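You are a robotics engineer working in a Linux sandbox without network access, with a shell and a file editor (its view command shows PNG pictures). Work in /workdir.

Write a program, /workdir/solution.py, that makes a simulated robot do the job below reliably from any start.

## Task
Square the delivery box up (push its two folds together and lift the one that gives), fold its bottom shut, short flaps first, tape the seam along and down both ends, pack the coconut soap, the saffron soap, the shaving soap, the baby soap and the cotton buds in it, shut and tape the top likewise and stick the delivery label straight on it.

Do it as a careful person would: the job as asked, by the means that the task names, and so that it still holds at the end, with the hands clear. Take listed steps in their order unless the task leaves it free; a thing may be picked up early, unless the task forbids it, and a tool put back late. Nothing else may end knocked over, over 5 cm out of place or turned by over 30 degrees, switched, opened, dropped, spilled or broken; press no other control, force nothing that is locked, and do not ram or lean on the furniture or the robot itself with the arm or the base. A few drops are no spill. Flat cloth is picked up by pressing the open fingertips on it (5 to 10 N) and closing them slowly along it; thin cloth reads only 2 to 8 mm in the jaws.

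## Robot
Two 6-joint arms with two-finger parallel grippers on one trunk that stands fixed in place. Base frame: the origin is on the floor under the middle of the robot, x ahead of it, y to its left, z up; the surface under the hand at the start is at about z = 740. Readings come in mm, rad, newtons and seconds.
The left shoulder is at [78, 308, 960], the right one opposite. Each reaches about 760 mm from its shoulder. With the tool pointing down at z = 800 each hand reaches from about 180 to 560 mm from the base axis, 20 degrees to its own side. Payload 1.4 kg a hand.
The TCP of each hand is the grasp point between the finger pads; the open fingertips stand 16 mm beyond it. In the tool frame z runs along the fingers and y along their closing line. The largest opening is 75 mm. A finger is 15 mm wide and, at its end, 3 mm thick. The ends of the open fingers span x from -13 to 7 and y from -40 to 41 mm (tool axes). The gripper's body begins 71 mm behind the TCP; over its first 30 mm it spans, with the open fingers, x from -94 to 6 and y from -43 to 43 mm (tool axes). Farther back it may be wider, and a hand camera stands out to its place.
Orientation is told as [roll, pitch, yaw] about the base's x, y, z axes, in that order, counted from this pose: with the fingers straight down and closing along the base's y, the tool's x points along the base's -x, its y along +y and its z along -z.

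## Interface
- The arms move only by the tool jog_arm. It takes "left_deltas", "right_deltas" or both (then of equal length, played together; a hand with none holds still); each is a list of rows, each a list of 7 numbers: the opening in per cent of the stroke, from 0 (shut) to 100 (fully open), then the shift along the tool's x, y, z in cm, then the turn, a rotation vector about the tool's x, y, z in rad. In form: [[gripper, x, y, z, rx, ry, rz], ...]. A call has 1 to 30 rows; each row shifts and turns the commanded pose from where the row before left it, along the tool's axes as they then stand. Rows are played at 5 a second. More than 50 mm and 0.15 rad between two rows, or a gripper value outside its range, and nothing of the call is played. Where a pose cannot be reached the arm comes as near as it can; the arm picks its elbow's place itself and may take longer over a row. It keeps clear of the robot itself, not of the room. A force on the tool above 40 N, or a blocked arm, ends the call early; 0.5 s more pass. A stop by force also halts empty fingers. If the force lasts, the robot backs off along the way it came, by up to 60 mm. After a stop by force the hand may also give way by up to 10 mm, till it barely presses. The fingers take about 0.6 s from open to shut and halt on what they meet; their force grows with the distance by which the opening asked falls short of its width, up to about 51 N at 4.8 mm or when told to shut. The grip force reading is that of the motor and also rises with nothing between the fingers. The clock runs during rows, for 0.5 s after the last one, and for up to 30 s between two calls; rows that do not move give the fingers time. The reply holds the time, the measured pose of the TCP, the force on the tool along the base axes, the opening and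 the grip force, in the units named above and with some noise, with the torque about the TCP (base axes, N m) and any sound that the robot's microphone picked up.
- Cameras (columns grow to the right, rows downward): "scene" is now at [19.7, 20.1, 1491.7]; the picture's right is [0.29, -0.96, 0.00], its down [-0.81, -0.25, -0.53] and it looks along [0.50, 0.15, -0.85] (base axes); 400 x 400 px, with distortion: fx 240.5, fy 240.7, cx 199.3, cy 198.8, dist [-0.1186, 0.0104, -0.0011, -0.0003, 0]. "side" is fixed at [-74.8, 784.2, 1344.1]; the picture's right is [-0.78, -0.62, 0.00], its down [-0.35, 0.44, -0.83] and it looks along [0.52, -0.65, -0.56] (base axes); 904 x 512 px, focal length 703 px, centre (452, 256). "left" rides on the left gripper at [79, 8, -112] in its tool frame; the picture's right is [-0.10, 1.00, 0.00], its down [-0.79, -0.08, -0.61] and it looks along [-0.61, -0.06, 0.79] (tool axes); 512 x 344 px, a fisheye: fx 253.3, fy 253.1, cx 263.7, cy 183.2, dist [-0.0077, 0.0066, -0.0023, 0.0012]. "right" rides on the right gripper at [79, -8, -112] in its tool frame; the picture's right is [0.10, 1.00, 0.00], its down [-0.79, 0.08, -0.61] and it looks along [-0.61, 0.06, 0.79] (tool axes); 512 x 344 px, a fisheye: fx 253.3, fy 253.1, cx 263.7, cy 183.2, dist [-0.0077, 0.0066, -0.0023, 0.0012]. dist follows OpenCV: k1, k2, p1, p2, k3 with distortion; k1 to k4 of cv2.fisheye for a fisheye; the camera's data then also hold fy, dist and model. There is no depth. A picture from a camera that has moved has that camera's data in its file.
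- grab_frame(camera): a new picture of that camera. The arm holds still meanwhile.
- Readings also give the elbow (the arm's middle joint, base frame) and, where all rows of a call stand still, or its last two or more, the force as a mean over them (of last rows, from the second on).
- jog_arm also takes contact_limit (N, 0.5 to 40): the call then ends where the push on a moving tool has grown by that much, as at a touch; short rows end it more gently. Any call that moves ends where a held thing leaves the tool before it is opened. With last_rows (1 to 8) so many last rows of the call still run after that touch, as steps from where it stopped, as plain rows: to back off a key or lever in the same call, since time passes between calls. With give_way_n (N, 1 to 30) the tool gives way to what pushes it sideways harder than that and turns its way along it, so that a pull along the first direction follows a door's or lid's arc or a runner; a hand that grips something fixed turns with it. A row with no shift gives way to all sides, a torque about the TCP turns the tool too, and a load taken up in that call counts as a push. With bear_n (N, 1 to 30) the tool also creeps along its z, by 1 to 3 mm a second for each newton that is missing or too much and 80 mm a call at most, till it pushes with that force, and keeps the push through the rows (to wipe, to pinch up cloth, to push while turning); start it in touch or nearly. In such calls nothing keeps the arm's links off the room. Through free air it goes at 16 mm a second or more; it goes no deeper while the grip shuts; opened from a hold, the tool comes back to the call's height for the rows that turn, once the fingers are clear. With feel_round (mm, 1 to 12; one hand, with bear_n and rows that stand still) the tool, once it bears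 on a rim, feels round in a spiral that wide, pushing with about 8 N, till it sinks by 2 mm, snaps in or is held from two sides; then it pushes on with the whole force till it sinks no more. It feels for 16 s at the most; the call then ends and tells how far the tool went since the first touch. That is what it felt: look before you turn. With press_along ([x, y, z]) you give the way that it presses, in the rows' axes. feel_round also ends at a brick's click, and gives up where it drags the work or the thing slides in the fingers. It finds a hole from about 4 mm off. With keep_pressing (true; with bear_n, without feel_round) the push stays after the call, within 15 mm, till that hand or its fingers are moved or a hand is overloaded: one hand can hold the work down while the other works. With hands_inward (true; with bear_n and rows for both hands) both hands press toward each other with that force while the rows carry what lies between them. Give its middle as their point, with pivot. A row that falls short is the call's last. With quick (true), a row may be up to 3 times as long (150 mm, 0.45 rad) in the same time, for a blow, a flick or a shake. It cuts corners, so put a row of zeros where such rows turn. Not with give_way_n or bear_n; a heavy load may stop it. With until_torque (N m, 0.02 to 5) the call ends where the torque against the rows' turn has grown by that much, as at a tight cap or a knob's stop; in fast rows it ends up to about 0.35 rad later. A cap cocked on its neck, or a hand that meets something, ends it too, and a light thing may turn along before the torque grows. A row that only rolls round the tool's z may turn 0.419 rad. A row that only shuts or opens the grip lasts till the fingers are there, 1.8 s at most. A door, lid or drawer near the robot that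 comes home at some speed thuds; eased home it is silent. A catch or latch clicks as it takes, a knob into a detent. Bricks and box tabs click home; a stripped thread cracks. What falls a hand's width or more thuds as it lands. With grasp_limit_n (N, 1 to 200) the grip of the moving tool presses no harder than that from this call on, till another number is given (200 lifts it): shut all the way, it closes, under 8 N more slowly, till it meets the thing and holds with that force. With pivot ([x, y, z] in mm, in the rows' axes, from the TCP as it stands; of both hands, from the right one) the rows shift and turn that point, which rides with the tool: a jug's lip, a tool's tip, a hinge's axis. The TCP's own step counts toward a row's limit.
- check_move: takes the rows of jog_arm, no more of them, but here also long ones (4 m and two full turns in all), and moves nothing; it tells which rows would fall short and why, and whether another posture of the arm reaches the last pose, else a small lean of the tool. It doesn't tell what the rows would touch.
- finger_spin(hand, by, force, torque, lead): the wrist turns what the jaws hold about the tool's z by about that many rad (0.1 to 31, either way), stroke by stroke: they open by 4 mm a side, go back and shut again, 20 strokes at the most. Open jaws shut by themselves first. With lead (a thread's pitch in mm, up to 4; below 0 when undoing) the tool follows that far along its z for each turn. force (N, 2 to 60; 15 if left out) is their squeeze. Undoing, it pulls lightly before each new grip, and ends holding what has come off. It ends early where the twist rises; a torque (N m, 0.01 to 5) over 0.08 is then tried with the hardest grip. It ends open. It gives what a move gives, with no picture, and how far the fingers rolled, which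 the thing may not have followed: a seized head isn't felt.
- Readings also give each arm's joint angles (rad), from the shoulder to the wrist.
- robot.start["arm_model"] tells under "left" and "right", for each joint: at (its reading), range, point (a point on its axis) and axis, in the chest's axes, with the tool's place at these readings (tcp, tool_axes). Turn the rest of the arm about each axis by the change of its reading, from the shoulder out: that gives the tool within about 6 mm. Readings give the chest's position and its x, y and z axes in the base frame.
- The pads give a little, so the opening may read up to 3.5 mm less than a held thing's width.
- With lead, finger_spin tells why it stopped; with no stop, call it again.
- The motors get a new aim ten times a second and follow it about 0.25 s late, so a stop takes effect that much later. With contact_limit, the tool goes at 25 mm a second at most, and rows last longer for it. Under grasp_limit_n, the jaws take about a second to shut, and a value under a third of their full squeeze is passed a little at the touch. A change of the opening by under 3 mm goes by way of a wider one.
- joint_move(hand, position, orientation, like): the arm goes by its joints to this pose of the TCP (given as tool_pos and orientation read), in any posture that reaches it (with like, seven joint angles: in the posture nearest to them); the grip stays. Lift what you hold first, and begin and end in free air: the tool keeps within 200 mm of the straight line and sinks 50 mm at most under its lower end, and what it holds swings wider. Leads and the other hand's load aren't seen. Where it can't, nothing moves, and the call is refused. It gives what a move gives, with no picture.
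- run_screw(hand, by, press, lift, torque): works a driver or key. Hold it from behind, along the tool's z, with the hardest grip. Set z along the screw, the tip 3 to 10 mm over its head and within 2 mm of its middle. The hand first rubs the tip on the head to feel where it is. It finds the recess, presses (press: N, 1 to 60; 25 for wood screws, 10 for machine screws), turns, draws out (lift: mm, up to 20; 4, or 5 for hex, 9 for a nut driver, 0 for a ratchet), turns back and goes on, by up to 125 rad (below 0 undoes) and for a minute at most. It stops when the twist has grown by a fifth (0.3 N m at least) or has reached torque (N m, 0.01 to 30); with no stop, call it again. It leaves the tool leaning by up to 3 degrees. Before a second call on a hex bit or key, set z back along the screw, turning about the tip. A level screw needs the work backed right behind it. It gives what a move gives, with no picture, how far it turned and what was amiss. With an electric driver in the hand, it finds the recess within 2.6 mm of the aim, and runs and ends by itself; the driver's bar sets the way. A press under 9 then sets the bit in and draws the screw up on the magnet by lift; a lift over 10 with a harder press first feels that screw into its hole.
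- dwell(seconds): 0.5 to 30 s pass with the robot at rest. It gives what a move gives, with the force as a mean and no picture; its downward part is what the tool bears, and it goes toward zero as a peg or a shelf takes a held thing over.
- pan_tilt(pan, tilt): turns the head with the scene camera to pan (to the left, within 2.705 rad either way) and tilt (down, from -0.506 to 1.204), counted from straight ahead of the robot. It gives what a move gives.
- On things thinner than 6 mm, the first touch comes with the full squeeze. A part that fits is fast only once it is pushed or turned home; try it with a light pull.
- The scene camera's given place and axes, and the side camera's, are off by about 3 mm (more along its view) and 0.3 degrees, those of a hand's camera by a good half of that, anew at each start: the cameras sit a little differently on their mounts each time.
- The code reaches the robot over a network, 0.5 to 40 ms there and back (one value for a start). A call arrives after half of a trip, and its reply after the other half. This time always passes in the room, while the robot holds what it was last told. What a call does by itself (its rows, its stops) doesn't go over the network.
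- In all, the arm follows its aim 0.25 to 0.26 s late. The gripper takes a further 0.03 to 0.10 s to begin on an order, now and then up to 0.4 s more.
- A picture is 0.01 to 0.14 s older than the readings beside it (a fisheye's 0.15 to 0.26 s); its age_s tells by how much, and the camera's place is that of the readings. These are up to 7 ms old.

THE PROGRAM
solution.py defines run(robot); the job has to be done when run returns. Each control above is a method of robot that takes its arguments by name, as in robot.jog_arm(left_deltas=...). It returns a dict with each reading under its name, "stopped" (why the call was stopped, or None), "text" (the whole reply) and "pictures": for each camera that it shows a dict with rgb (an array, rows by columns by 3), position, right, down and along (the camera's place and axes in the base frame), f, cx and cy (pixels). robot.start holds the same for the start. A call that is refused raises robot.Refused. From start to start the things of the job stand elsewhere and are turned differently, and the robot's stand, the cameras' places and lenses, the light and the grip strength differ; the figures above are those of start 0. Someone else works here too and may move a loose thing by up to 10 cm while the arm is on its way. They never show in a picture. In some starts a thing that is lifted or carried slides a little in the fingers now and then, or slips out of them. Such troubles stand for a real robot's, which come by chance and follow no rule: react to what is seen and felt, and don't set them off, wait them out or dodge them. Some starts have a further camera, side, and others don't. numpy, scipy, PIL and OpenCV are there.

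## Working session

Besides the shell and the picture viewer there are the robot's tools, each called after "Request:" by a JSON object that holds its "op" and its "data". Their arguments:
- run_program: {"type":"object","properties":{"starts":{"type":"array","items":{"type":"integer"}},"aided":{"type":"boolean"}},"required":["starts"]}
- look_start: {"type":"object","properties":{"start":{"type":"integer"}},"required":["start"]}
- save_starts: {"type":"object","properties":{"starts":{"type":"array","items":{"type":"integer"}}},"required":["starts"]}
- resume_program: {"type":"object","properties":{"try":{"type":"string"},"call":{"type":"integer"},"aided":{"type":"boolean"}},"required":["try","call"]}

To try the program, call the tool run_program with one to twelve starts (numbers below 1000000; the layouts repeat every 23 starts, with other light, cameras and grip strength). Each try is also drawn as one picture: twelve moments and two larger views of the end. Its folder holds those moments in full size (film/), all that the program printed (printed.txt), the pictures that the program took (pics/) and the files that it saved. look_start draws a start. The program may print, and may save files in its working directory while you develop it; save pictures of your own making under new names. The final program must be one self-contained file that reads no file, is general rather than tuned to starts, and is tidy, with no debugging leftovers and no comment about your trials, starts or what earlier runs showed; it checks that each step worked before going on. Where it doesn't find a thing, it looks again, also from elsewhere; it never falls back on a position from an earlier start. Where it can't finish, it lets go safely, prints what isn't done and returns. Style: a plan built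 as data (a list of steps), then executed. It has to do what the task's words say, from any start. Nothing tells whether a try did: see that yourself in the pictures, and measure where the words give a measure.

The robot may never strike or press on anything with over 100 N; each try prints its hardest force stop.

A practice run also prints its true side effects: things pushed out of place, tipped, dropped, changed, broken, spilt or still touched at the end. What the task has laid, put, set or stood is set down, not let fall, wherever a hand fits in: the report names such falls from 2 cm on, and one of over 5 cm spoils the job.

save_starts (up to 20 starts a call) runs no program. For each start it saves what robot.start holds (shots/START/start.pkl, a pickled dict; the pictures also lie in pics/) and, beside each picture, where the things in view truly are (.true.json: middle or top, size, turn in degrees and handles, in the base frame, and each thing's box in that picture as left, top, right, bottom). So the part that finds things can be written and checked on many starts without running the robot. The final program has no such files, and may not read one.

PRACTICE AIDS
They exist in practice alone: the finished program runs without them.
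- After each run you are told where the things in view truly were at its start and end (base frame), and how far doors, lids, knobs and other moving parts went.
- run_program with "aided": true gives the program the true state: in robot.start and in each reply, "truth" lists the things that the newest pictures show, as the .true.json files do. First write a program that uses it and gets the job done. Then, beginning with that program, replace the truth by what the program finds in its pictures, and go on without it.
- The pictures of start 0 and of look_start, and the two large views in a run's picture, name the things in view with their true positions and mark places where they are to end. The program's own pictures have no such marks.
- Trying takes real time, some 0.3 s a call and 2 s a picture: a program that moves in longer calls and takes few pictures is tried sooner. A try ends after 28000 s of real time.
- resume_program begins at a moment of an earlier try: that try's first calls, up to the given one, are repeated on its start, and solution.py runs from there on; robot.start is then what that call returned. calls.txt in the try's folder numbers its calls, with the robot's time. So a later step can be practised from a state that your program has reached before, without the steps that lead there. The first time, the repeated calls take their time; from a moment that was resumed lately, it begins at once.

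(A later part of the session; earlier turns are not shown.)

```bash
cd /workdir; cat src/d_rig.py; cat solution.py
```

```text
from c_body import *

# ----------------------------------------------------------------------------------------------
# Moving the soft arms
# ----------------------------------------------------------------------------------------------

TIP = vec(0, 0, 16)
STROKE = 75.0
SOFTNESS = 1 / vec(90, 90, 90, 10, 10, 9)
UNREAD_FLEX = vec(0.11, 0.11, 0.11, 0.035, 0.035, 0.035)
FIXED = {
    "table": [block(np.eye(4), (0, -1500, 500), (1500, 1500, TABLE))],
    "trunk": [block(np.eye(4), (-90, -448, 830), (190, 448, 897)), block(np.eye(4), (-90, -50, 890), (15, 50, 1560))],
}


class Trouble(Exception):
    """A step did not go as it should."""


class Stopped(Trouble):
    """A move ended early."""


class Aim:
    """Where the tool is truly to be, and the force with which its point `at` is to push there."""

    def __init__(self, T, push=(0, 0, 0), at=TIP):
        self.pose, self.push, self.at = T, np.asarray(push, float), at

    def toward(self, other, s):
        return Aim(blend(self.pose, other.pose, s), self.push + s * (other.push - self.push),
                   other.at if other.push.any() else self.at)


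def tip_at(point, R, push=(0, 0, 0)):
    return Aim(pose(point, R) @ pose(-TIP), push)


class Arm:
    """One arm: its errors, its load and what it was last told."""

    def __init__(self, hand, reply):
        self.hand = hand
        self.zeros, self.stand = np.zeros(6), np.eye(4)
        self.weight, self.weight_at, self.carried = 0.0, np.zeros(3), None
        self.read(reply)
        self.command, self.opening, self.aim = self.reading, self.gap, Aim(self.reading)

    def read(self, reply):
        turn = Rotation.from_euler("xyz", reply[self.hand + "_orientation"]).as_matrix()
        self.reading = pose(reply[self.hand + "_tool_pos"], turn @ np.diag([-1.0, 1.0, -1.0]))
        self.gap = min(STROKE, max(0.0, reply[self.hand + "_finger_gap"]))
        self.angles = joints_from_reading(self.hand, reply[self.hand + "_joint angles"])

    def carry(self, weight=0.0, at=(0, 0, 0), balls=None):
        self.weight, self.weight_at, self.carried = weight, vec(*at), balls

    def balls(self, gap=None):
        return hand_balls(max(self.gap, self.opening) if gap is None else gap, self.carried)

    def body(self, postures, gap=None):
        centres, radii = arm_balls(self.hand, postures, self.balls(gap))
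        return apply(self.stand, centres), radii

    def posture_for(self, T):
        return inverse(self.hand, inv(self.stand) @ T)

    def pose_for(self, posture):
        return self.stand @ forward(self.hand, posture)

    def lag(self):
        return inverse(self.hand, self.command)[0] - inverse(self.hand, self.reading)[0]

    def posture(self):
        return inverse(self.hand, self.reading)[0] + self.zeros - UNREAD_FLEX * self.lag()

    def tool(self):
        return self.pose_for(self.posture())

    def tip(self):
        return apply(self.tool(), TIP)

    def levers(self, posture, at):
        """Joint torques for each newton along the base axes at a point of the tool."""
        T, points, axes, _ = chain(self.hand, posture)
        return np.cross(axes, apply(T, at) - points) / 1000

    def order(self, aim):
        """The command that brings the tool to the aim."""
        posture, margin = self.posture_for(aim.pose)
        if margin < -0.03:
            raise Trouble(f"the {self.hand} hand cannot reach {aim.pose[:3, 3].round()}")
        torque = np.zeros(6)
        if aim.push.any():
            torque += self.levers(posture, aim.at) @ aim.push
        if self.weight:
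            torque += self.levers(posture, self.weight_at)[:, 2] * self.weight
        told = posture - self.zeros + SOFTNESS * (1 + UNREAD_FLEX) * torque
        return forward(self.hand, np.clip(told, COMMAND_LOW, COMMAND_HIGH))

    def push(self, at=TIP):
        """The force with which the tool pushes, from how far the joints give way."""
        posture = self.posture()
        torque = self.lag() / SOFTNESS - self.levers(posture, self.weight_at)[:, 2] * self.weight
        trust = vec(1, 1, 1, 6, 6, 6)
        return np.linalg.lstsq(self.levers(posture, at) * trust[:, None], torque * trust, rcond=None)[0]


COMMAND_LOW = np.maximum(JOINT_LOW + 0.004, vec(-9, -9, 0.3, -9, -9, -9))
COMMAND_HIGH = JOINT_HIGH - 0.004


class Rig:
    """The robot, with moves that keep clear of the known things."""

    def __init__(self, robot):
        self.robot = robot
        self.arms = {hand: Arm(hand, robot.start) for hand in SIDE}
        self.things = dict(FIXED)
        self.random = np.random.default_rng(0)

    def call(self, control, **arguments):
        reply = getattr(self.robot, control)(**arguments)
        if "t" in reply:
            for arm in self.arms.values():
                arm.read(reply)
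        return reply

    def wait(self, seconds):
        self.call("dwell", seconds=seconds)

    def play(self, tracks, **options):
        """Plays, for each hand, a list of (aim, command) pairs, one to a row."""
        count = max(len(track) for track in tracks.values())
        for first in range(0, count, 30):
            rows = {}
            for hand, track in tracks.items():
                arm, rows[hand + "_deltas"] = self.arms[hand], []
                for index in range(first, min(count, first + 30)):
                    arm.aim, command = track[min(index, len(track) - 1)]
                    change, arm.command = inv(arm.command) @ command, command
                    row = np.r_[100 * arm.opening / STROKE, change[:3, 3] / 10, rotvec(change)]
                    rows[hand + "_deltas"].append(row.tolist())
            reply = self.call("jog_arm", **rows, **options)
            if reply["stopped"] or "out of reach" in reply["text"]:
                for hand in tracks:
                    arm = self.arms[hand]
                    arm.command = arm.reading
                    arm.aim = Aim(arm.tool())
                raise Stopped(reply["stopped"] or "a hand could not go all the way")

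    def follow(self, step=10.0, turn=0.1, **ways):
        """Both hands go straight from aim to aim, in step with each other."""
        ways = {hand: [a if isinstance(a, Aim) else Aim(a) for a in (way if isinstance(way, list) else [way])]
                for hand, way in ways.items()}
        tracks = {hand: [(self.arms[hand].aim, self.arms[hand].command)] for hand in ways}
        for index in range(max(len(way) for way in ways.values())):
            legs = {hand: (tracks[hand][-1][0], way[min(index, len(way) - 1)]) for hand, way in ways.items()}
            rows = 1.0
            for hand, (start, end) in legs.items():
                far, wide = apart(start.pose, end.pose)
                told_far, told_wide = apart(tracks[hand][-1][1], self.arms[hand].order(end))
                rows = max(rows, far / step, wide / turn, told_far / max(step, 15), told_wide / 0.12)
            rows = math.ceil(rows - 0.05)
            for row in range(1, rows + 1):
                self._add_row(tracks, {hand: start.toward(end, row / rows) for hand, (start, end) in legs.items()})
        self.play({hand: track[1:] for hand, track in tracks.items()})

    def _add_row(self, tracks, aims):
        orders = {hand: (tracks[hand][-1][1], self.arms[hand].order(aim)) for hand, aim in aims.items()}
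        parts = int(max((vec(*apart(*pair)) / (48, 0.145)).max() for pair in orders.values())) + 1
        for hand, (before, after) in orders.items():
            tracks[hand] += [(aims[hand], blend(before, after, (part + 1) / parts)) for part in range(parts)]

    def grip(self, limit=None, **gaps):
        for hand, gap in gaps.items():
            self.arms[hand].opening = gap
        options = {} if limit is None else {"grasp_limit_n": limit}
        self.play({hand: [(self.arms[hand].aim, self.arms[hand].command)] for hand in gaps}, **options)

    def blocks(self, without=()):
        return [b for name, blocks in self.things.items() if name not in without for b in blocks]

    def other(self, hand):
        return self.arms["left" if hand == "right" else "right"]

    def room(self, hand, postures, blocks, beside=None, gap=None, touched=()):
        """Clearance of each ball in each posture; the fingers alone may meet the touched blocks."""
        centres, radii = self.arms[hand].body(postures, gap)
        room = block_distance(blocks, centres)
        if touched:
            rest = slice(2 * len(FINGER_BALLS), None)
            room[:, rest] = np.minimum(room[:, rest], block_distance(touched, centres[:, rest]) + 10)
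        if beside is not None:
            distances = cdist(centres.reshape(-1, 3), beside[0].reshape(-1, 3)) - beside[1]
            room = np.minimum(room, distances.min(1).reshape(room.shape) - 10)
        return room - radii

    def ease(self, hand, poses, blocks, gap=None, beside=None, floor=-np.inf, touched=()):
        """How comfortably the poses are reached: the least of clearance (mm) and joint margin (0.01 rad)."""
        solved = []
        for T in poses:
            solved.append(self.arms[hand].posture_for(T.pose if isinstance(T, Aim) else T))
            if 100 * solved[-1][1] <= floor:
                return 100 * solved[-1][1]
        postures, margins = zip(*solved)
        return min(100 * min(margins), self.room(hand, np.array(postures), blocks, beside, gap, touched).min())

    def route(self, hand, goal, beside, margin=18.0):
        """Postures that lead to the goal clear of everything."""
        arm, blocks = self.arms[hand], self.blocks()
        ends = np.array([arm.posture_for(arm.aim.pose)[0], goal])
        end_room, end_centres = self.room(hand, ends, blocks, beside), arm.body(ends)[0]

        def free(a, b):
            postures = np.linspace(a, b, int(np.abs((b - a) * JOINT_SWEEP).sum() / 14) + 2)
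            for some in (postures[2::5], postures):
                if len(some):
                    gone = np.linalg.norm(arm.body(some)[0][:, None] - end_centres, axis=-1)
                    needed = np.minimum(margin, (end_room - 3 + 0.12 * gone).min(1))
                    if (self.room(hand, some, blocks, beside) < needed).any():
                        return False
            return True

        path = self._search(*ends, free)
        if path is None:
            raise Trouble(f"no free way for the {hand} arm")
        for _ in range(25 if len(path) > 2 else 0):
            first, last = sorted(self.random.uniform(0, len(path) - 1, 2))
            a, b = (path[int(s)] + s % 1 * (path[int(s) + 1] - path[int(s)]) for s in (first, last))
            if int(first) < int(last) and free(a, b):
                path = path[:int(first) + 1] + [a, b] + path[int(last) + 1:]
        return path

    def _search(self, start, goal, free):
        """Grows a tree of postures from either end till the two join."""
        if free(start, goal):
            return [start, goal]
        trees = [[[start]], [[goal]]]
        for attempt in range(1500):
            tree, facing = trees[attempt % 2], trees[1 - attempt % 2]
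            spread = vec(0.4, 0.5, 0.5, 0.6, 0.5, 0.6) * self.random.uniform(0.2, 1 + attempt / 300)
            target = start + self.random.uniform() * (goal - start) + spread * self.random.normal(size=6)
            target = np.clip(target, COMMAND_LOW + 0.12, COMMAND_HIGH - 0.12)
            branch = min(tree, key=lambda path: np.linalg.norm((path[-1] - target) * JOINT_SWEEP))
            far = np.linalg.norm((branch[-1] - target) * JOINT_SWEEP)
            target = branch[-1] + (target - branch[-1]) * min(1, self.random.uniform(40, 250) / far)
            if free(branch[-1], target):
                tree.append(branch + [target])
                nearest = min(facing, key=lambda path: np.linalg.norm((path[-1] - target) * JOINT_SWEEP))
                if free(target, nearest[-1]):
                    return (tree[-1] + nearest[::-1])[::1 - 2 * (attempt % 2)]
        return None

    def travel(self, step=40.0, **goals):
        """Takes the hands to their goals through free air, both at once where their ways are apart."""
        standing = {hand: arm.posture() for hand, arm in self.arms.items()}
        paths = {}
        for hand, goal in goals.items():
            arm, other = self.arms[hand], self.other(hand)
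            posture, margin = arm.posture_for(goal.pose if isinstance(goal, Aim) else goal)
            if margin < -0.03:
                raise Trouble(f"the {hand} hand cannot reach its goal")
            paths[hand] = self._paced(arm, self.route(hand, posture, other.body(standing[other.hand])), step)
            standing[hand] = posture
        groups = [[hand] for hand in paths]
        if len(paths) == 2:
            rows = np.arange(max(len(path) for path in paths.values()))
            (a, ra), (b, rb) = (self.arms[h].body(p[np.minimum(rows, len(p) - 1)]) for h, p in paths.items())
            if min((cdist(p, q) - ra[:, None] - rb).min() for p, q in zip(a, b)) > 50:
                groups = [list(paths)]
        for group in groups:
            self.follow(48, 0.145, **{hand: [self.arms[hand].pose_for(q) for q in paths[hand]] for hand in group})

    @staticmethod
    def _paced(arm, path, step):
        """One posture for each row along the path, with a gentle start and end."""
        fine = np.vstack([np.linspace(a, b, 12, endpoint=False) for a, b in zip(path, path[1:])] + [path[-1]])
        poses = [arm.pose_for(q) for q in fine]
        costs = [max(vec(*apart(a, b)) / (step, 0.12 * step / 40)) for a, b in zip(poses, poses[1:])]
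        costs = np.r_[0, np.cumsum(np.maximum(costs, np.abs(np.diff(fine, axis=0)).max(1) / 0.2))]
        speeds = np.r_[0.5, np.ones(math.ceil(max(0, costs[-1] - 1.4))), 0.6, 0.3]
        marks = np.cumsum(speeds) / speeds.sum() * costs[-1]
        return np.column_stack([np.interp(marks, costs, joint) for joint in fine.T])


JOINT_SWEEP = vec(450, 450, 400, 250, 180, 100)


def best_choice(score, low, high, seeds=(), tries=400, enough=np.inf):
    """The values between low and high that score best: a random search that narrows round the leaders."""
    random, low, high = np.random.default_rng(0), vec(*low), vec(*high)
    leaders = []
    for attempt in range(tries):
        if attempt < len(seeds):
            values = np.clip(seeds[attempt], low, high)
        elif attempt < tries // 4:
            values = random.uniform(low, high)
        else:
            left = 1 - attempt / tries
            parent = leaders[int(random.uniform() * left * len(leaders))][1]
            spread = (high - low) * (0.03 + 0.25 * left) * random.uniform(0.2, 1)
            values = np.clip(parent + spread * random.normal(size=len(low)) * (random.uniform(size=len(low)) < 0.6), low, high)
        floor = leaders[-1][0] if len(leaders) == 8 else -np.inf
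        leaders = sorted(leaders + [(score(values, floor), values)], key=lambda leader: -leader[0])[:8]
        if leaders[0][0] >= enough:
            break
    return leaders[0]
import sys; sys.path.insert(0,'/workdir/dev')
from y import *
def run(robot):
    g=begin(robot,'short'); cams=('side','scene'); F=flat_pose(415,165,157*DEG,861)
    pinch_carry(g,flat_pose(*g.B[:2,3],heading(g.B[:3,0])%np.pi,861),F); g.B=F; state(g,cams); F=upright(g)
    g.grip(left=0,right=0)
    W=plan_pair(g,F,'long',90)
    g.travel(**{h:W(h,-22)[0] for h in SIDE})
    g.follow(6,**{h:[W(h,t,f)[0] for t,f in ((0,0),(15,6),(30,8),(45,9),(60,9),(75,9),(90,10))] for h in SIDE}); g.wait(20)
    g.follow(8,**{h:[W(h,t)[0] for t in (60,30)] for h in SIDE}); state(g,cams); F=upright(g)
    g.things["box"]=list(carton(F,np.pi/2,{("front",1):.9,("back",1):.9,("left",1):1.5,("right",1):1.5}).values()); g.travel(left=PARK["left"]); g.save("long"); take_gun(g)
    g.travel(right=taim(F,-170,90,0,25)); g.save('gunfar')
    H=plan_hold(g,F,[taim(F,s,85) for s in (-170,-100,0)])
    g.arms['left'].opening=60; g.travel(left=H(60)); g.follow(5,left=[H(40,(0,0,-3)),H(0,(0,0,-18))]); state(g,cams); roller(g,F); g.save('hold',H=H(0,(0,0,-18)))
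    for S in ((-170,),(-150,),(-124,),(-117,-110,-103),(-70,),(-10,)):
        g.follow(4,right=[taim(F,s,88,8) for s in S],left=[H(0,(-8*tape_point(s)[2][0],0,-18)) for s in S]); state(g,cams); roller(g,F)
    g.save('mid',H=H(0,(0,0,-18)))
```

```bash
cd /workdir; cat dev/y.py
```

```text
"""experiments on top of Rig"""
import sys; sys.path.insert(0,'/workdir/dev')
import x as OLD
from x import pickle,os,glob,json,boxstate,load_view,mont,rectify,grid,layout_blocks,PARK
from d_rig import *
class XRig(Rig):
    n=0
    def call(s,control,**kw):
        r=Rig.call(s,control,**kw); s.n+=1
        if 't' in r: s.t=r['t']; s.last={k:v for k,v in r.items() if k not in('pictures','truth')}
        for t in r.get('truth',[]): s.truth[t['name']]=t
        odd=[l for l in r['text'].split('\n') if not l.startswith(('t:','left_','right_','chest','head','taken','stops so far')) and 'joints allow' not in l]
        if odd or r['stopped']: print('!',s.n,control,r['stopped'] or odd)
        return r
    def look(s,c): return View(s.call('grab_frame',camera=c)['pictures'][c])
    def save(s,name,**kw):
        d=dict(s.__dict__); d.pop('robot'); d['kw']=kw
        pickle.dump(d,open(f'/workdir/dev/ck_{name}.pkl','wb')); print('CK',name,os.path.basename(os.getcwd()),s.n)
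def begin(robot,ck=None,lay=4):
    g=XRig(robot); g.truth={}; OLD.cal4()
    d=pickle.load(open(f'/workdir/dev/ck_{ck}.pkl','rb')) if ck else {}
    if 'arms' in d:
        g.__dict__.update(d)
        if 't' in robot.start:
            for a in g.arms.values(): a.read(robot.start)
        return g
    g.things['stuff']=layout_blocks(pickle.load(open('/workdir/dev/layouts.pkl','rb'))[lay])[2:]+[block(np.eye(4),(690,0,740),(900,500,1010))]
    for h,a in g.arms.items():
        a.zeros,a.stand=OLD.CAL[h]
        if d: a.command=d['cmd'][h]; a.opening=d['grip'][h]*.75; g.n=d['n']
        a.aim=Aim(a.tool())
    return g
def state(g,cams=('side',),say=True):
    s=OLD.state(g,cams,say)
    if s:
        g.fl={**getattr(g,'fl',{}),**s[2]}; g.things['box']=list(carton(s[0],s[1],g.fl).values()); g.B=s[0]; g.corner=s[1]
    return s
def tips(g): print('   ',*[f'{h} {a.tip().round(1)} {a.push().round(1)}' for h,a in g.arms.items()])
def quarter(g,T,xy,hx,hz,off=(0,0),f=4,p0={'left':70,'right':60},de=55,cams=('side',)):
    c=T[:3,3].copy(); yaw=heading(T[:3,1])-np.pi/2
    def W(h,d,out,f,lift=0):
        s=SIDE[h]; u=d/90; z=740+hx*np.sin(d*DEG)+hz*np.cos(d*DEG)+lift
        B=flat_pose(*(c[:2]*(1-u)+vec(*xy)*u),yaw*(1-u),z)@pose(R=rot(Y,d*DEG))
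        return tip_at(apply(B,vec(off[0],s*(73.6+out+4),off[1])),B[:3,:3]@rot(Y,-p0[h]*DEG)@rot(X,-s*de*DEG)@aimed(0,0,-90*DEG),-s*B[:3,1]*f)
    for a in g.arms.values(): a.opening=75
    g.travel(**{h:W(h,0,20,0,10) for h in SIDE})
    g.follow(6,**{h:[W(h,0,0,0),W(h,0,0,f)] for h in SIDE}); state(g,cams); tips(g)
    g.follow(10,**{h:[W(h,d,0,f,10) for d in range(0,46,5)] for h in SIDE}); state(g,cams); tips(g)
    g.follow(10,**{h:[W(h,d,0,f,10) for d in range(50,91,5)]+[W(h,90,0,f,0)] for h in SIDE}); state(g,cams); tips(g)
    g.follow(6,**{h:[W(h,90,0,0),W(h,90,25,0,10)] for h in SIDE}); return state(g,cams)
def upright(g):
    """level frame at the table under the box's middle, x ahead; and hinge height of the short flaps"""
    B=g.B; return flat_pose(*B[:2,3],wrap(heading(B[:3,0]),np.pi),B[2,3])
def short_way(F,e,R,thetas,dy=0):
    W=[]
    for th in thetas:
        r=np.interp(th,[0,90,140],[50,42,36]); t=th*DEG
        W.append(tip_at(apply(F,[e*(101.8-r*np.sin(t)+5*np.cos(t)),dy,47+r*np.cos(t)+4*np.sin(t)]),R))
    return W
def plan_short(g,F,corner,top=135):
    C=carton(F,corner,{('front',1):-10*DEG,('back',1):-10*DEG}); blocks=g.blocks(['box'])+[b for k,b in C.items() if k in ('front','back','left','right',('front',1),('back',1))]
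    res=[]
    for e in (1,-1):
        def P(v): return {h:(e*SIDE[h],aimed(-SIDE[h]*p[0]*DEG,p[1]*DEG,SIDE[h]*p[2]*DEG),SIDE[h]*p[3]) for h,p in zip(SIDE,(v[:4],v[4:]))}
        def score(v,floor):
            s=99;B=[]
            for h,p in P(v).items():
                W=short_way(F,p[0],p[1],(-30,45,90,top),p[2]); s=min(s,g.ease(h,W,blocks,0,floor=floor))
                if s<=floor: return s
                B.append(g.arms[h].body(np.array([g.arms[h].posture_for(w.pose)[0] for w in W]),0))
            return min(s,min((cdist(p,q)-B[0][1][:,None]-B[1][1]).min() for p,q in zip(B[0][0],B[1][0]))-20)
        s,v=best_choice(score,(0,0,-150,-35)*2,(150,55,150,35)*2,tries=900); print(e,round(s),v.round(0),end=' | '); res.append((s,P(v)))
    print(); return max(res,key=lambda r:r[0])[1]
class Fake:
    start=pickle.load(open('/workdir/shots/4/start.pkl','rb'))
LAY=pickle.load(open('/workdir/dev/layouts.pkl','rb'))
SPIRAL=[(-22,75,0,0),(-6,60,0,0),(8,51,1,1),(20,42,1.5,2),(30,30,1.5,3),(37,15,0.5,3.5),(38,0,0,3.5),(36,-20,0,3),(34,-42,0,3)]
def spiral(F,e,R,dy=0,S=SPIRAL): return [tip_at(apply(F,[e*(101.8-u),dy,47+w]),R,F[:3,:3]@vec(-e*fx,0,-fz)) for u,w,fx,fz in S]
def plan_one(g,F,e):
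    C=carton(F,g.corner); blocks=g.blocks(['box'])+[b for k,b in C.items() if k in ('front','back',('front',1),('back',1))]
    res=[]
    for h in SIDE:
        o=g.other(h); bes=o.body(o.posture())
        R=lambda p:aimed(-SIDE[h]*p[0]*DEG,p[1]*DEG,SIDE[h]*p[2]*DEG)
        def score(p,floor):
            W=spiral(F,e,R(p)); s=g.ease(h,W[::4],blocks,0,bes,floor)
            return s if s<floor else min(s,15+g.ease(h,W[-1:],[C['left'],C['right']],0))
        s,v=best_choice(score,(0,0,-150),(150,55,150),tries=250); print(h,e,round(s),v.round(0),end=' | '); res.append((s,h,R(v)))
    print(); return max(res,key=lambda r:r[0])[1:]
def arcway(F,e,R,thetas,f=4.5,dy=0,r=59):
    n=F[:3,:3]@vec(-e,0,-1); cs=[R@vec(a,b,0) for a in (-7,7) for b in (-3,3)]; W=[]
    for th in thetas:
        t=th*DEG; nn=F[:3,:3]@vec(-e*np.cos(t),0,-np.sin(t)); c=max(cs,key=lambda c:c@n); c=c-F[:3,1]*(c@F[:3,1])
        off=1.8+max(0,11.5*np.sin(30*DEG-t)); u,w=r*np.sin(t)-off*np.cos(t),r*np.cos(t)+off*np.sin(t)
        W.append(tip_at(apply(F,[e*(101.8-u),dy,47+w])-c,R,-Z*f))
    return W
def foldway(F,e,R,thetas,dy=0,r=52):
    n=F[:3,:3]@vec(-e,0,-1); c=max([R@vec(a,b,0) for a in (-7,7) for b in (-3,3)],key=lambda c:c@n); c=c-F[:3,1]*(c@F[:3,1]); W=[]
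    for th in thetas:
        t=th*DEG; rr=np.interp(th,[0,60,90,135],[r+4,r,r-8,r]); u,w=rr*np.sin(t)-1.8*np.cos(t),rr*np.cos(t)+1.8*np.sin(t)
        W.append(tip_at(apply(F,[e*(101.8-u),dy,47+w])-c,R,F[:3,:3]@vec(-e*np.cos(t),0,-np.sin(t))*np.interp(th,[0,35],[0,2.4])))
    return W
def plan_held(g,F,e,mode='pinch',tries=500):
    C=carton(F); others=g.blocks(['box']); res=[]
    for h in SIDE:
        o=g.other(h).hand; s=SIDE[o]; side='back' if s>0 else 'front'
        R=lambda p:rot(X,-SIDE[h]*p[0]*DEG)@rot(Y,-p[1]*DEG)@aimed(0,0,SIDE[h]*p[2]*DEG)
        def H(p):
            if mode=='pinch': return F@pose((0,s*71.8,50.6),rot(X,-s*0*DEG))@pose((p[4],0,58),rot(Y,-p[5]*DEG)@aimed(0,0))
            return tip_at(apply(F,(-e*112,s*p[7],30)),rot(X,-s*p[4]*DEG)@rot(Y,-p[5]*DEG)@aimed(0,0,s*p[6]*DEG)).pose
        def score(p,floor):
            if mode=='pinch': v=g.ease(o,[H(p)],others,0,None,floor,list(C.values()))
            else: v=min(g.ease(o,[H(p)],others,0,None,floor),30+3*g.ease(o,[H(p)],list(C.values()),0,None,floor))
            if v<=floor: return v
            W=foldway(F,e,R(p),(-25,45,90,135),p[3]*SIDE[h]); bes=g.arms[o].body(g.arms[o].posture_for(H(p))[0],0)
            v=min(v,g.ease(h,W,others,0,bes,floor))
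            if v<=floor: return v
            return min(v,18+g.ease(h,W,[C['front',1],C['back',1],C['left'],C['right']],0))
        lo,hi=((-85,-20),(85,80)) if mode=='pinch' else ((0,-30,-120,-10),(80,80,120,10))
        sc,v=best_choice(score,(-20,-20,-120,-20)+lo,(40,60,120,20)+hi,tries=tries); print(h,e,round(sc),v.round(0),end=' | '); res.append((sc,h,R(v),v[3]*SIDE[h],H(v)))
    print(); return max(res,key=lambda r:r[0])[1:]
def foldway(F,e,R,thetas,dy=0,r=54,give=7):
    n=F[:3,:3]@vec(-e,0,-1); c=max([R@vec(a,b,0) for a in (-7,7) for b in (-3,3)],key=lambda c:c@n); c=c-F[:3,1]*(c@F[:3,1]); W=[]
    for th in thetas:
        t=th*DEG; f=np.interp(th,[0,15],[0,3.0]); u,w=r*np.sin(t)-1.8*np.cos(t)+give*f*np.cos(t)*(1 if th<90 else .5),r*np.cos(t)+1.8*np.sin(t)
        W.append(tip_at(apply(F,[e*(101.8-u),dy,47+w])-c,R,F[:3,:3]@vec(-e*np.cos(t),0,-np.sin(t))*f))
    return W
def plan_held(g,F,e,tries=500,hands=SIDE):
    C=carton(F); others=g.blocks(['box']); res=[]
    for h in hands:
        o=g.other(h).hand; s=SIDE[o]; side='back' if s>0 else 'front'
        R=lambda p:rot(X,-SIDE[h]*p[0]*DEG)@rot(Y,-p[1]*DEG)@aimed(0,0,SIDE[h]*p[2]*DEG)
        H=lambda p:F@pose((p[4],s*71.8,50.6+58),rot(Y,-p[5]*DEG)@aimed(0,0))
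        def score(p,floor):
            v=g.ease(o,[H(p)],others,50,None,floor,list(C.values()))
            if v<=floor: return v
            v=min(v,10+g.ease(o,[H(p)],[C['left',1],C['right',1]],50))
            if v<=floor: return v
            W=foldway(F,e,R(p),(-25,45,90,135),p[3]*SIDE[h]); bes=g.arms[o].body(g.arms[o].posture_for(H(p))[0],0)
            v=min(v,g.ease(h,W,others,0,bes,floor))
            if v<=floor: return v
            return min(v,18+g.ease(h,W,[C['front',1],C['back',1],C['left'],C['right']],0))
        sc,v=best_choice(score,(-20,-20,-120,-20,-85,-20),(40,60,120,20,85,80),tries=tries); print(h,e,round(sc),v.round(0),end=' | '); res.append((sc,h,R(v),v[3]*SIDE[h],H(v)))
    print(); return max(res,key=lambda r:r[0])[1:]
def pairway(F,h,thetas,half=71.8,hz=50.6,lean=35,pitch=20,roll=0,f=3.5,r=50,dx=0):
    s=SIDE[h]; R=F[:3,:3]@rot(X,-s*lean*DEG)@rot(Y,-pitch*DEG)@aimed(0,0,s*roll*DEG); W=[]
    for th in thetas:
        ff=f
        if isinstance(th,tuple): th,ff=th
        t=th*DEG; n=F[:3,:3]@vec(0,-s*np.cos(t),-np.sin(t)); c=max([R@vec(a,b,0) for a in (-7,7) for b in (-3,3)],key=lambda c:c@n)@n
        W.append(tip_at(apply(F,[dx,s*(half-r*np.sin(t)),hz+r*np.cos(t)])-n*(c+1.8),R,n*np.interp(th,[0,15],[0,ff])))
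    return W
def pair_aim(F,h,R,th,f,half=71.8,hz=50.6,r=56,dx=0):
    s=SIDE[h]; t=th*DEG; n=F[:3,:3]@vec(0,-s*np.cos(t),-np.sin(t)); c=max([R@vec(a,b,0) for a in (-7,7) for b in (-3,3)],key=lambda c:c@n)@n
    return tip_at(apply(F,[dx,s*(half-r*np.sin(t)),hz+r*np.cos(t)])-n*(c+1.8),R,n*f),n
def pair_fold(g,F,R,thetas,f0=0,say=True,**kw):
    f={h:f0 for h in R}
    for th in thetas:
        A={h:pair_aim(F,h,R[h],th,f[h],**kw) for h in R}
        g.follow(6,**{h:A[h][0] for h in R})
        for h in R: f[h]=max(0,g.arms[h].push()@A[h][1])
        if say: print('    ',th,*[f"{(g.arms[h].tip()-apply(A[h][0].pose,TIP)).round()} {g.arms[h].push().round(1)} f={f[h]:.1f}" for h in R])
def pair_R(F,lean=35,pitch=20,roll=0): return {h:F[:3,:3]@rot(X,-s*lean*DEG)@rot(Y,-pitch*DEG)@aimed(0,0,s*roll*DEG) for h,s in SIDE.items()}
FB=hand_balls(0)[:2*len(FINGER_BALLS)]
def faim(H,R,th,r,f=0):
    t=th*DEG; n=H[:3,:3]@vec(np.cos(t),0,-np.sin(t)); a=H[:3,:3]@vec(np.sin(t),0,np.cos(t))
    c=(FB[:,:3]-TIP)@R.T; on=(c@a+r<FLAP+3); d=(c@n+FB[:,3])[on].max()
    return tip_at(H[:3,3]+a*r-n*(d+1.8),R,n*f),d,n
def hinges(F,kind):
    half,hz,base=(101.8,47,0) if kind=='short' else (71.8,50.6,np.pi/2)
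    return dict(zip(SIDE,sorted([F@pose(R=rot(Z,base+k*np.pi))@pose((-half,0,hz)) for k in (0,1)],key=lambda H:-H[1,3])))
def fR(H,h,p,th,top):
    u=np.interp(th,(-20,45,90,top+1),(0,.5,.85,1)); sg=SIDE[h]
    return H[:3,:3]@rot(Y,-(p[0]+u*(p[2]-p[0]))*DEG)@rot(X,sg*(p[1]+u*(p[3]-p[1]))*DEG)@aimed(0,0,sg*p[4]*DEG)
def plan_pair(g,F,kind,top,tries=1200):
    C=carton(F); fixed=g.blocks(['box']); Hs=hinges(F,kind); side=[C['front',1],C['back',1]] if kind=='short' else []
    def score(v,floor):
        s=99;B=[]
        for h,p in zip(SIDE,(v[:5],v[5:])):
            W=[]
            for th in (-20,45,90,top):
                T,d,n=faim(Hs[h],fR(Hs[h],h,p,th,top),th,52); W.append(T.pose); s=min(s,2*(19-d))
            s=min(s,g.ease(h,W,fixed,0,floor=floor))
            if s<=floor: return s
            if side: s=min(s,8+g.ease(h,W,side,0))
            if s<=floor: return s
            B.append(g.arms[h].body(np.array([g.arms[h].posture_for(w)[0] for w in W]),0))
        return min(s,min((cdist(p,q)-B[0][1][:,None]-B[1][1]).min() for p,q in zip(B[0][0],B[1][0]))-12)
    s,v=best_choice(score,(0,-20,-10,-20,-170)*2,(50,60,40,50,170)*2,tries=tries,enough=22); print(kind,round(s),v.round(0))
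    P=dict(zip(SIDE,(v[:5],v[5:])))
    return lambda h,th,f=0,r=52:faim(Hs[h],fR(Hs[h],h,P[h],th,top),th,r,f)
def servo(g,W,thetas,f0=0,fmax=99,say=True):
    f={h:f0 for h in SIDE}
    for th in thetas:
        A={h:W(h,th,f[h]) for h in SIDE}
        g.follow(6,**{h:A[h][0] for h in SIDE})
        for h in SIDE: f[h]=min(fmax,max(0,g.arms[h].push()@A[h][2]))
        if say: print('    ',th,*[f"{(g.arms[h].tip()-apply(A[h][0].pose,TIP)).round()} {g.arms[h].push().round(1)} f={f[h]:.1f}" for h in SIDE])
def yawto(g,psi,xy=None):
    F=upright(g); p0=heading(F[:3,0]); xy=F[:2,3] if xy is None else vec(*xy)
    def W(h,u,out,f):
        s=SIDE[h]; B=flat_pose(*(F[:2,3]*(1-u)+xy*u),p0*(1-u)+psi*DEG*u,F[2,3])
        return tip_at(apply(B,(0,s*(77+out),0)),rot(X,-s*55*DEG)@rot(Y,-25*DEG)@aimed(0,0),-s*B[:3,1]*f)
    g.travel(**{h:W(h,0,20,0) for h in SIDE})
    g.follow(6,**{h:[W(h,0,0,0)]+[W(h,u,0,3) for u in np.linspace(0,1,8)]+[W(h,1,0,0),W(h,1,20,0)] for h in SIDE})
def carry(g,B0,B1,half,f=7,wall=73.6,span=(60,25),tries=600,cams=()):
    """B: frame at the box's middle, y across the gripped walls"""
    fixed=g.blocks(['box']); corners=np.array([(a,b,c) for a in(-1,1) for b in (-1,1) for c in (-1,1)])*half
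    def at(u,lift):
        B=blend(B0,B1,u); return shifted(B,Z*(TABLE+lift-apply(B,corners)[:,2].min()))
    def W(v,h,B,out=0,f=0):
        s=SIDE[h]; p=v[2:5] if s>0 else v[5:]
        R=rot(Y,-p[0]*DEG)@rot(X,-s*p[1]*DEG)@aimed(0,0,np.sign(p[2])*90*DEG)
        return tip_at(apply(B,vec(v[0],s*(wall+out+7*np.cos(p[1]*DEG)),v[1])),B[:3,:3]@R,-s*B[:3,1]*f)
    Bs=[at(u,0) for u in (0,1,.5)]
    def score(v,floor):
        s=99;Q=[]
        for h in SIDE:
            w=[W(v,h,B) for B in Bs]; s=min(s,g.ease(h,w,fixed,75,floor=floor))
            if s<=floor: return s
            for B,a in zip(Bs,w): s=min(s,g.ease(h,[a],fixed[:1],75,touched=[(B,vec(*half))]))
        return s
    s,v=best_choice(score,(-span[0],-span[1])+(-20,35,-1)*2,span+(110,70,1)*2,tries=tries,enough=25); print('carry',round(s),v.round(0))
    for a in g.arms.values(): a.opening=75
    g.travel(**{h:W(v,h,at(0,5),20) for h in SIDE})
    g.follow(6,**{h:[W(v,h,at(0,0)),W(v,h,at(0,0),0,f)] for h in SIDE})
    g.follow(12,**{h:[W(v,h,at(u,10),0,f) for u in np.linspace(0,1,13)] for h in SIDE})
    g.follow(6,**{h:[W(v,h,at(1,0),0,f),W(v,h,at(1,0)),W(v,h,at(1,5),20)] for h in SIDE})
def pinch_carry(g,F0,F1,ks=(1,3)):
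    fixed=g.blocks(['box']); res=[]
    for h in SIDE:
        for k,(half,hz) in enumerate(((101.8,47),(71.8,50.6))*2):
            for flip in (90,-90)*(k in ks):
                G=lambda p:pose(R=rot(Z,k*np.pi/2))@pose((-half,p[0],hz+58),rot(X,p[1]*DEG)@aimed(0,0,flip*DEG))
                def score(p,floor): return g.ease(h,[shifted(blend(F0,F1,u),Z*z)@G(p) for u,z in((0,35),(1,35),(.5,12))],fixed,50,floor=floor)
                s,v=best_choice(score,(-25,-60),(25,60),tries=40); res.append((s,h,G(v),k,v))
    s,h,G,k,v=max(res,key=lambda r:r[0]); print('pinch',round(s),h,k,v)
    g.arms[h].opening=50; g.travel(**{h:shifted(F0@G,Z*35)}); g.follow(**{h:F0@G}); g.grip(**{h:0})
    g.follow(12,0.07,**{h:[shifted(blend(F0,F1,u),Z*14)@G for u in np.linspace(0,1,10)]+[F1@G]}); g.grip(**{h:40}); g.follow(**{h:shifted(F1@G,Z*35)})
    g.things['box']=list(carton(F1).values()); g.travel(**{h:PARK[h]})
def plan_open(g,F,kind,top,gap=50):
    Hs=hinges(F,kind); fixed=g.blocks(['box'])
    def W(h,th,f=0,r=52): return faim(Hs[h],Hs[h][:3,:3]@rot(Y,-np.interp(th,(0,90,top+1),(60,45,36))*DEG)@aimed(0,0),th,r,f)
    print('open',[round(g.ease(h,[W(h,t)[0]],fixed,gap)) for h in SIDE for t in (-20,45,90,top)])
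    return W
def state(g,cams=('side',),say=True):
    s=OLD.state(g,cams,say)
    if not s and 'delivery box' in g.truth:
        t=g.truth['delivery box']; B=flat_pose(*t['centre'][:2],t['yaw']*DEG,t['centre'][2])@pose((0,71.8,0))
        s=(B,g.corner,{(n.split()[2],1 if 'bottom' in n else -1):o['now']*DEG for n,o in g.truth.items() if n.endswith('flap')}); print('few',B[:3,3],t['yaw'],{k:v/DEG for k,v in s[2].items()})
    if s:
        g.fl={**getattr(g,'fl',{}),**s[2]}; g.things['box']=list(carton(s[0],s[1],g.fl).values()); g.B=s[0]; g.corner=s[1]
    return s
GG=OLD.GG; ROLLER=vec(141,-50,0)
GUNB=np.vstack([beads((-140,-17.5,0,17),(-35,-17.5,0,17),5),[(38+27*np.cos(a),8+27*np.sin(a),0,31) for a in np.arange(6)*np.pi/3],(100,-32,0,28),beads((134,-42,-14,17),(134,-42,14,17),3)])
RAT=apply(inv(GG),ROLLER)
def take_gun(g,lay=4):
    l=LAY[lay]; G=flat_pose(*l['gun'][:2],l['gun'][2]*DEG,769); T=G@GG@pose(R=rot(X,18*DEG)); a=g.arms['right']
    a.opening=45; g.travel(right=T@pose((0,0,-60))); g.follow(right=T); g.grip(right=0); print('gun gap',a.gap)
    a.carry(3.86,(81,-21,-3),np.c_[apply(inv(GG),GUNB[:,:3]),GUNB[:,3]]); g.things['stuff']=g.things['stuff'][:1]+g.things['stuff'][3:]
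    g.follow(right=shifted(T,vec(-40,0,90))); g.gunT=T
def gaim(F,x,z,pitch,push=(0,0,0),y=0): return Aim(F@OLD.gunat((x,y,z),pitch),F[:3,:3]@vec(*push),RAT)
def tape_point(s,out=0):
    """s: way along the tape from the middle of the top (negative: far); gives roller centre, inward normal"""
    a=abs(s); r=12.5; e=-np.sign(s) or 1
    if a<=103.6: p,t=vec(a,52.4),0
    elif a<=123.6: p,t=vec(103.6,52.4),(a-103.6)/20*np.pi/2
    else: p,t=vec(103.6,52.4-(a-123.6)),np.pi/2
    n=vec(np.sin(t),np.cos(t)); p=p+n*(r+out)
    return e*p[0],p[1],-vec(e*n[0],0,n[1])
def taim(F,s,pitch,f=0,out=0,pull=0):
    x,z,n=tape_point(s,out); return gaim(F,x,z,pitch,n*f+np.cross(Y,n)*pull)
def roller(g,F): a=g.arms['right']; print('    roller',apply(inv(F)@a.tool(),RAT).round(1),a.push(RAT).round(1),'left',apply(inv(F),g.arms['left'].tip()).round(1),g.arms['left'].push().round(1))
def plan_hold(g,F,ways,xr=(-80,-30)):
    r=g.arms['right']; bes=r.body(np.array([r.posture_for(w.pose)[0] for w in ways]),25); bes=(bes[0],np.tile(bes[1],len(ways))); fixed=g.blocks(['box'])
    H=lambda p,z=0,f=(0,0,0):tip_at(apply(F,(p[0],0,52.4+z+7*np.sin(p[2]*DEG))),F[:3,:3]@aimed(p[1]*DEG,p[2]*DEG),F[:3,:3]@vec(*f))
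    s,v=best_choice(lambda p,fl:g.ease('left',[H(p),H(p,60)],fixed,60,bes,fl),(xr[0],-50,20),(xr[1],10,70),tries=120); print('hold',round(s),v.round())
    return lambda *a:H(v,*a)
class Dry:
    """kinematic stand-in: goes where it is told"""
    def __init__(s,ck):
        d=pickle.load(open(f'/workdir/dev/ck_{ck}.pkl','rb')); s.T={h:a.command for h,a in d['arms'].items()}; s.gap={h:a.opening for h,a in d['arms'].items()}; s.t=0; s.start=s.reply(); XRig.save=lambda *a,**k:None
    def reply(s):
        r=dict(t=s.t,stopped=None,text='t:')
        for h,T in s.T.items():
            r[h+'_tool_pos']=T[:3,3]; r[h+'_orientation']=Rotation.from_matrix(T[:3,:3]@np.diag([-1.,1,-1])).as_euler('xyz'); r[h+'_finger_gap']=s.gap[h]; r[h+'_finger_force']=0; r[h+'_joint angles']=joints_as_reading(h,inverse(h,T)[0])
        return r
    def jog_arm(s,**k):
        for h in SIDE:
            for row in k.get(h+'_deltas',[]): s.T[h]=s.T[h]@pose(vec(*row[1:4])*10,rot(row[4:],1)); s.gap[h]=row[0]*.75
        return s.reply()
    def dwell(s,seconds): return s.reply()
    def grab_frame(s,camera): return dict(stopped=None,text='t:',pictures={camera:Fake.start['pictures']['scene']})
```

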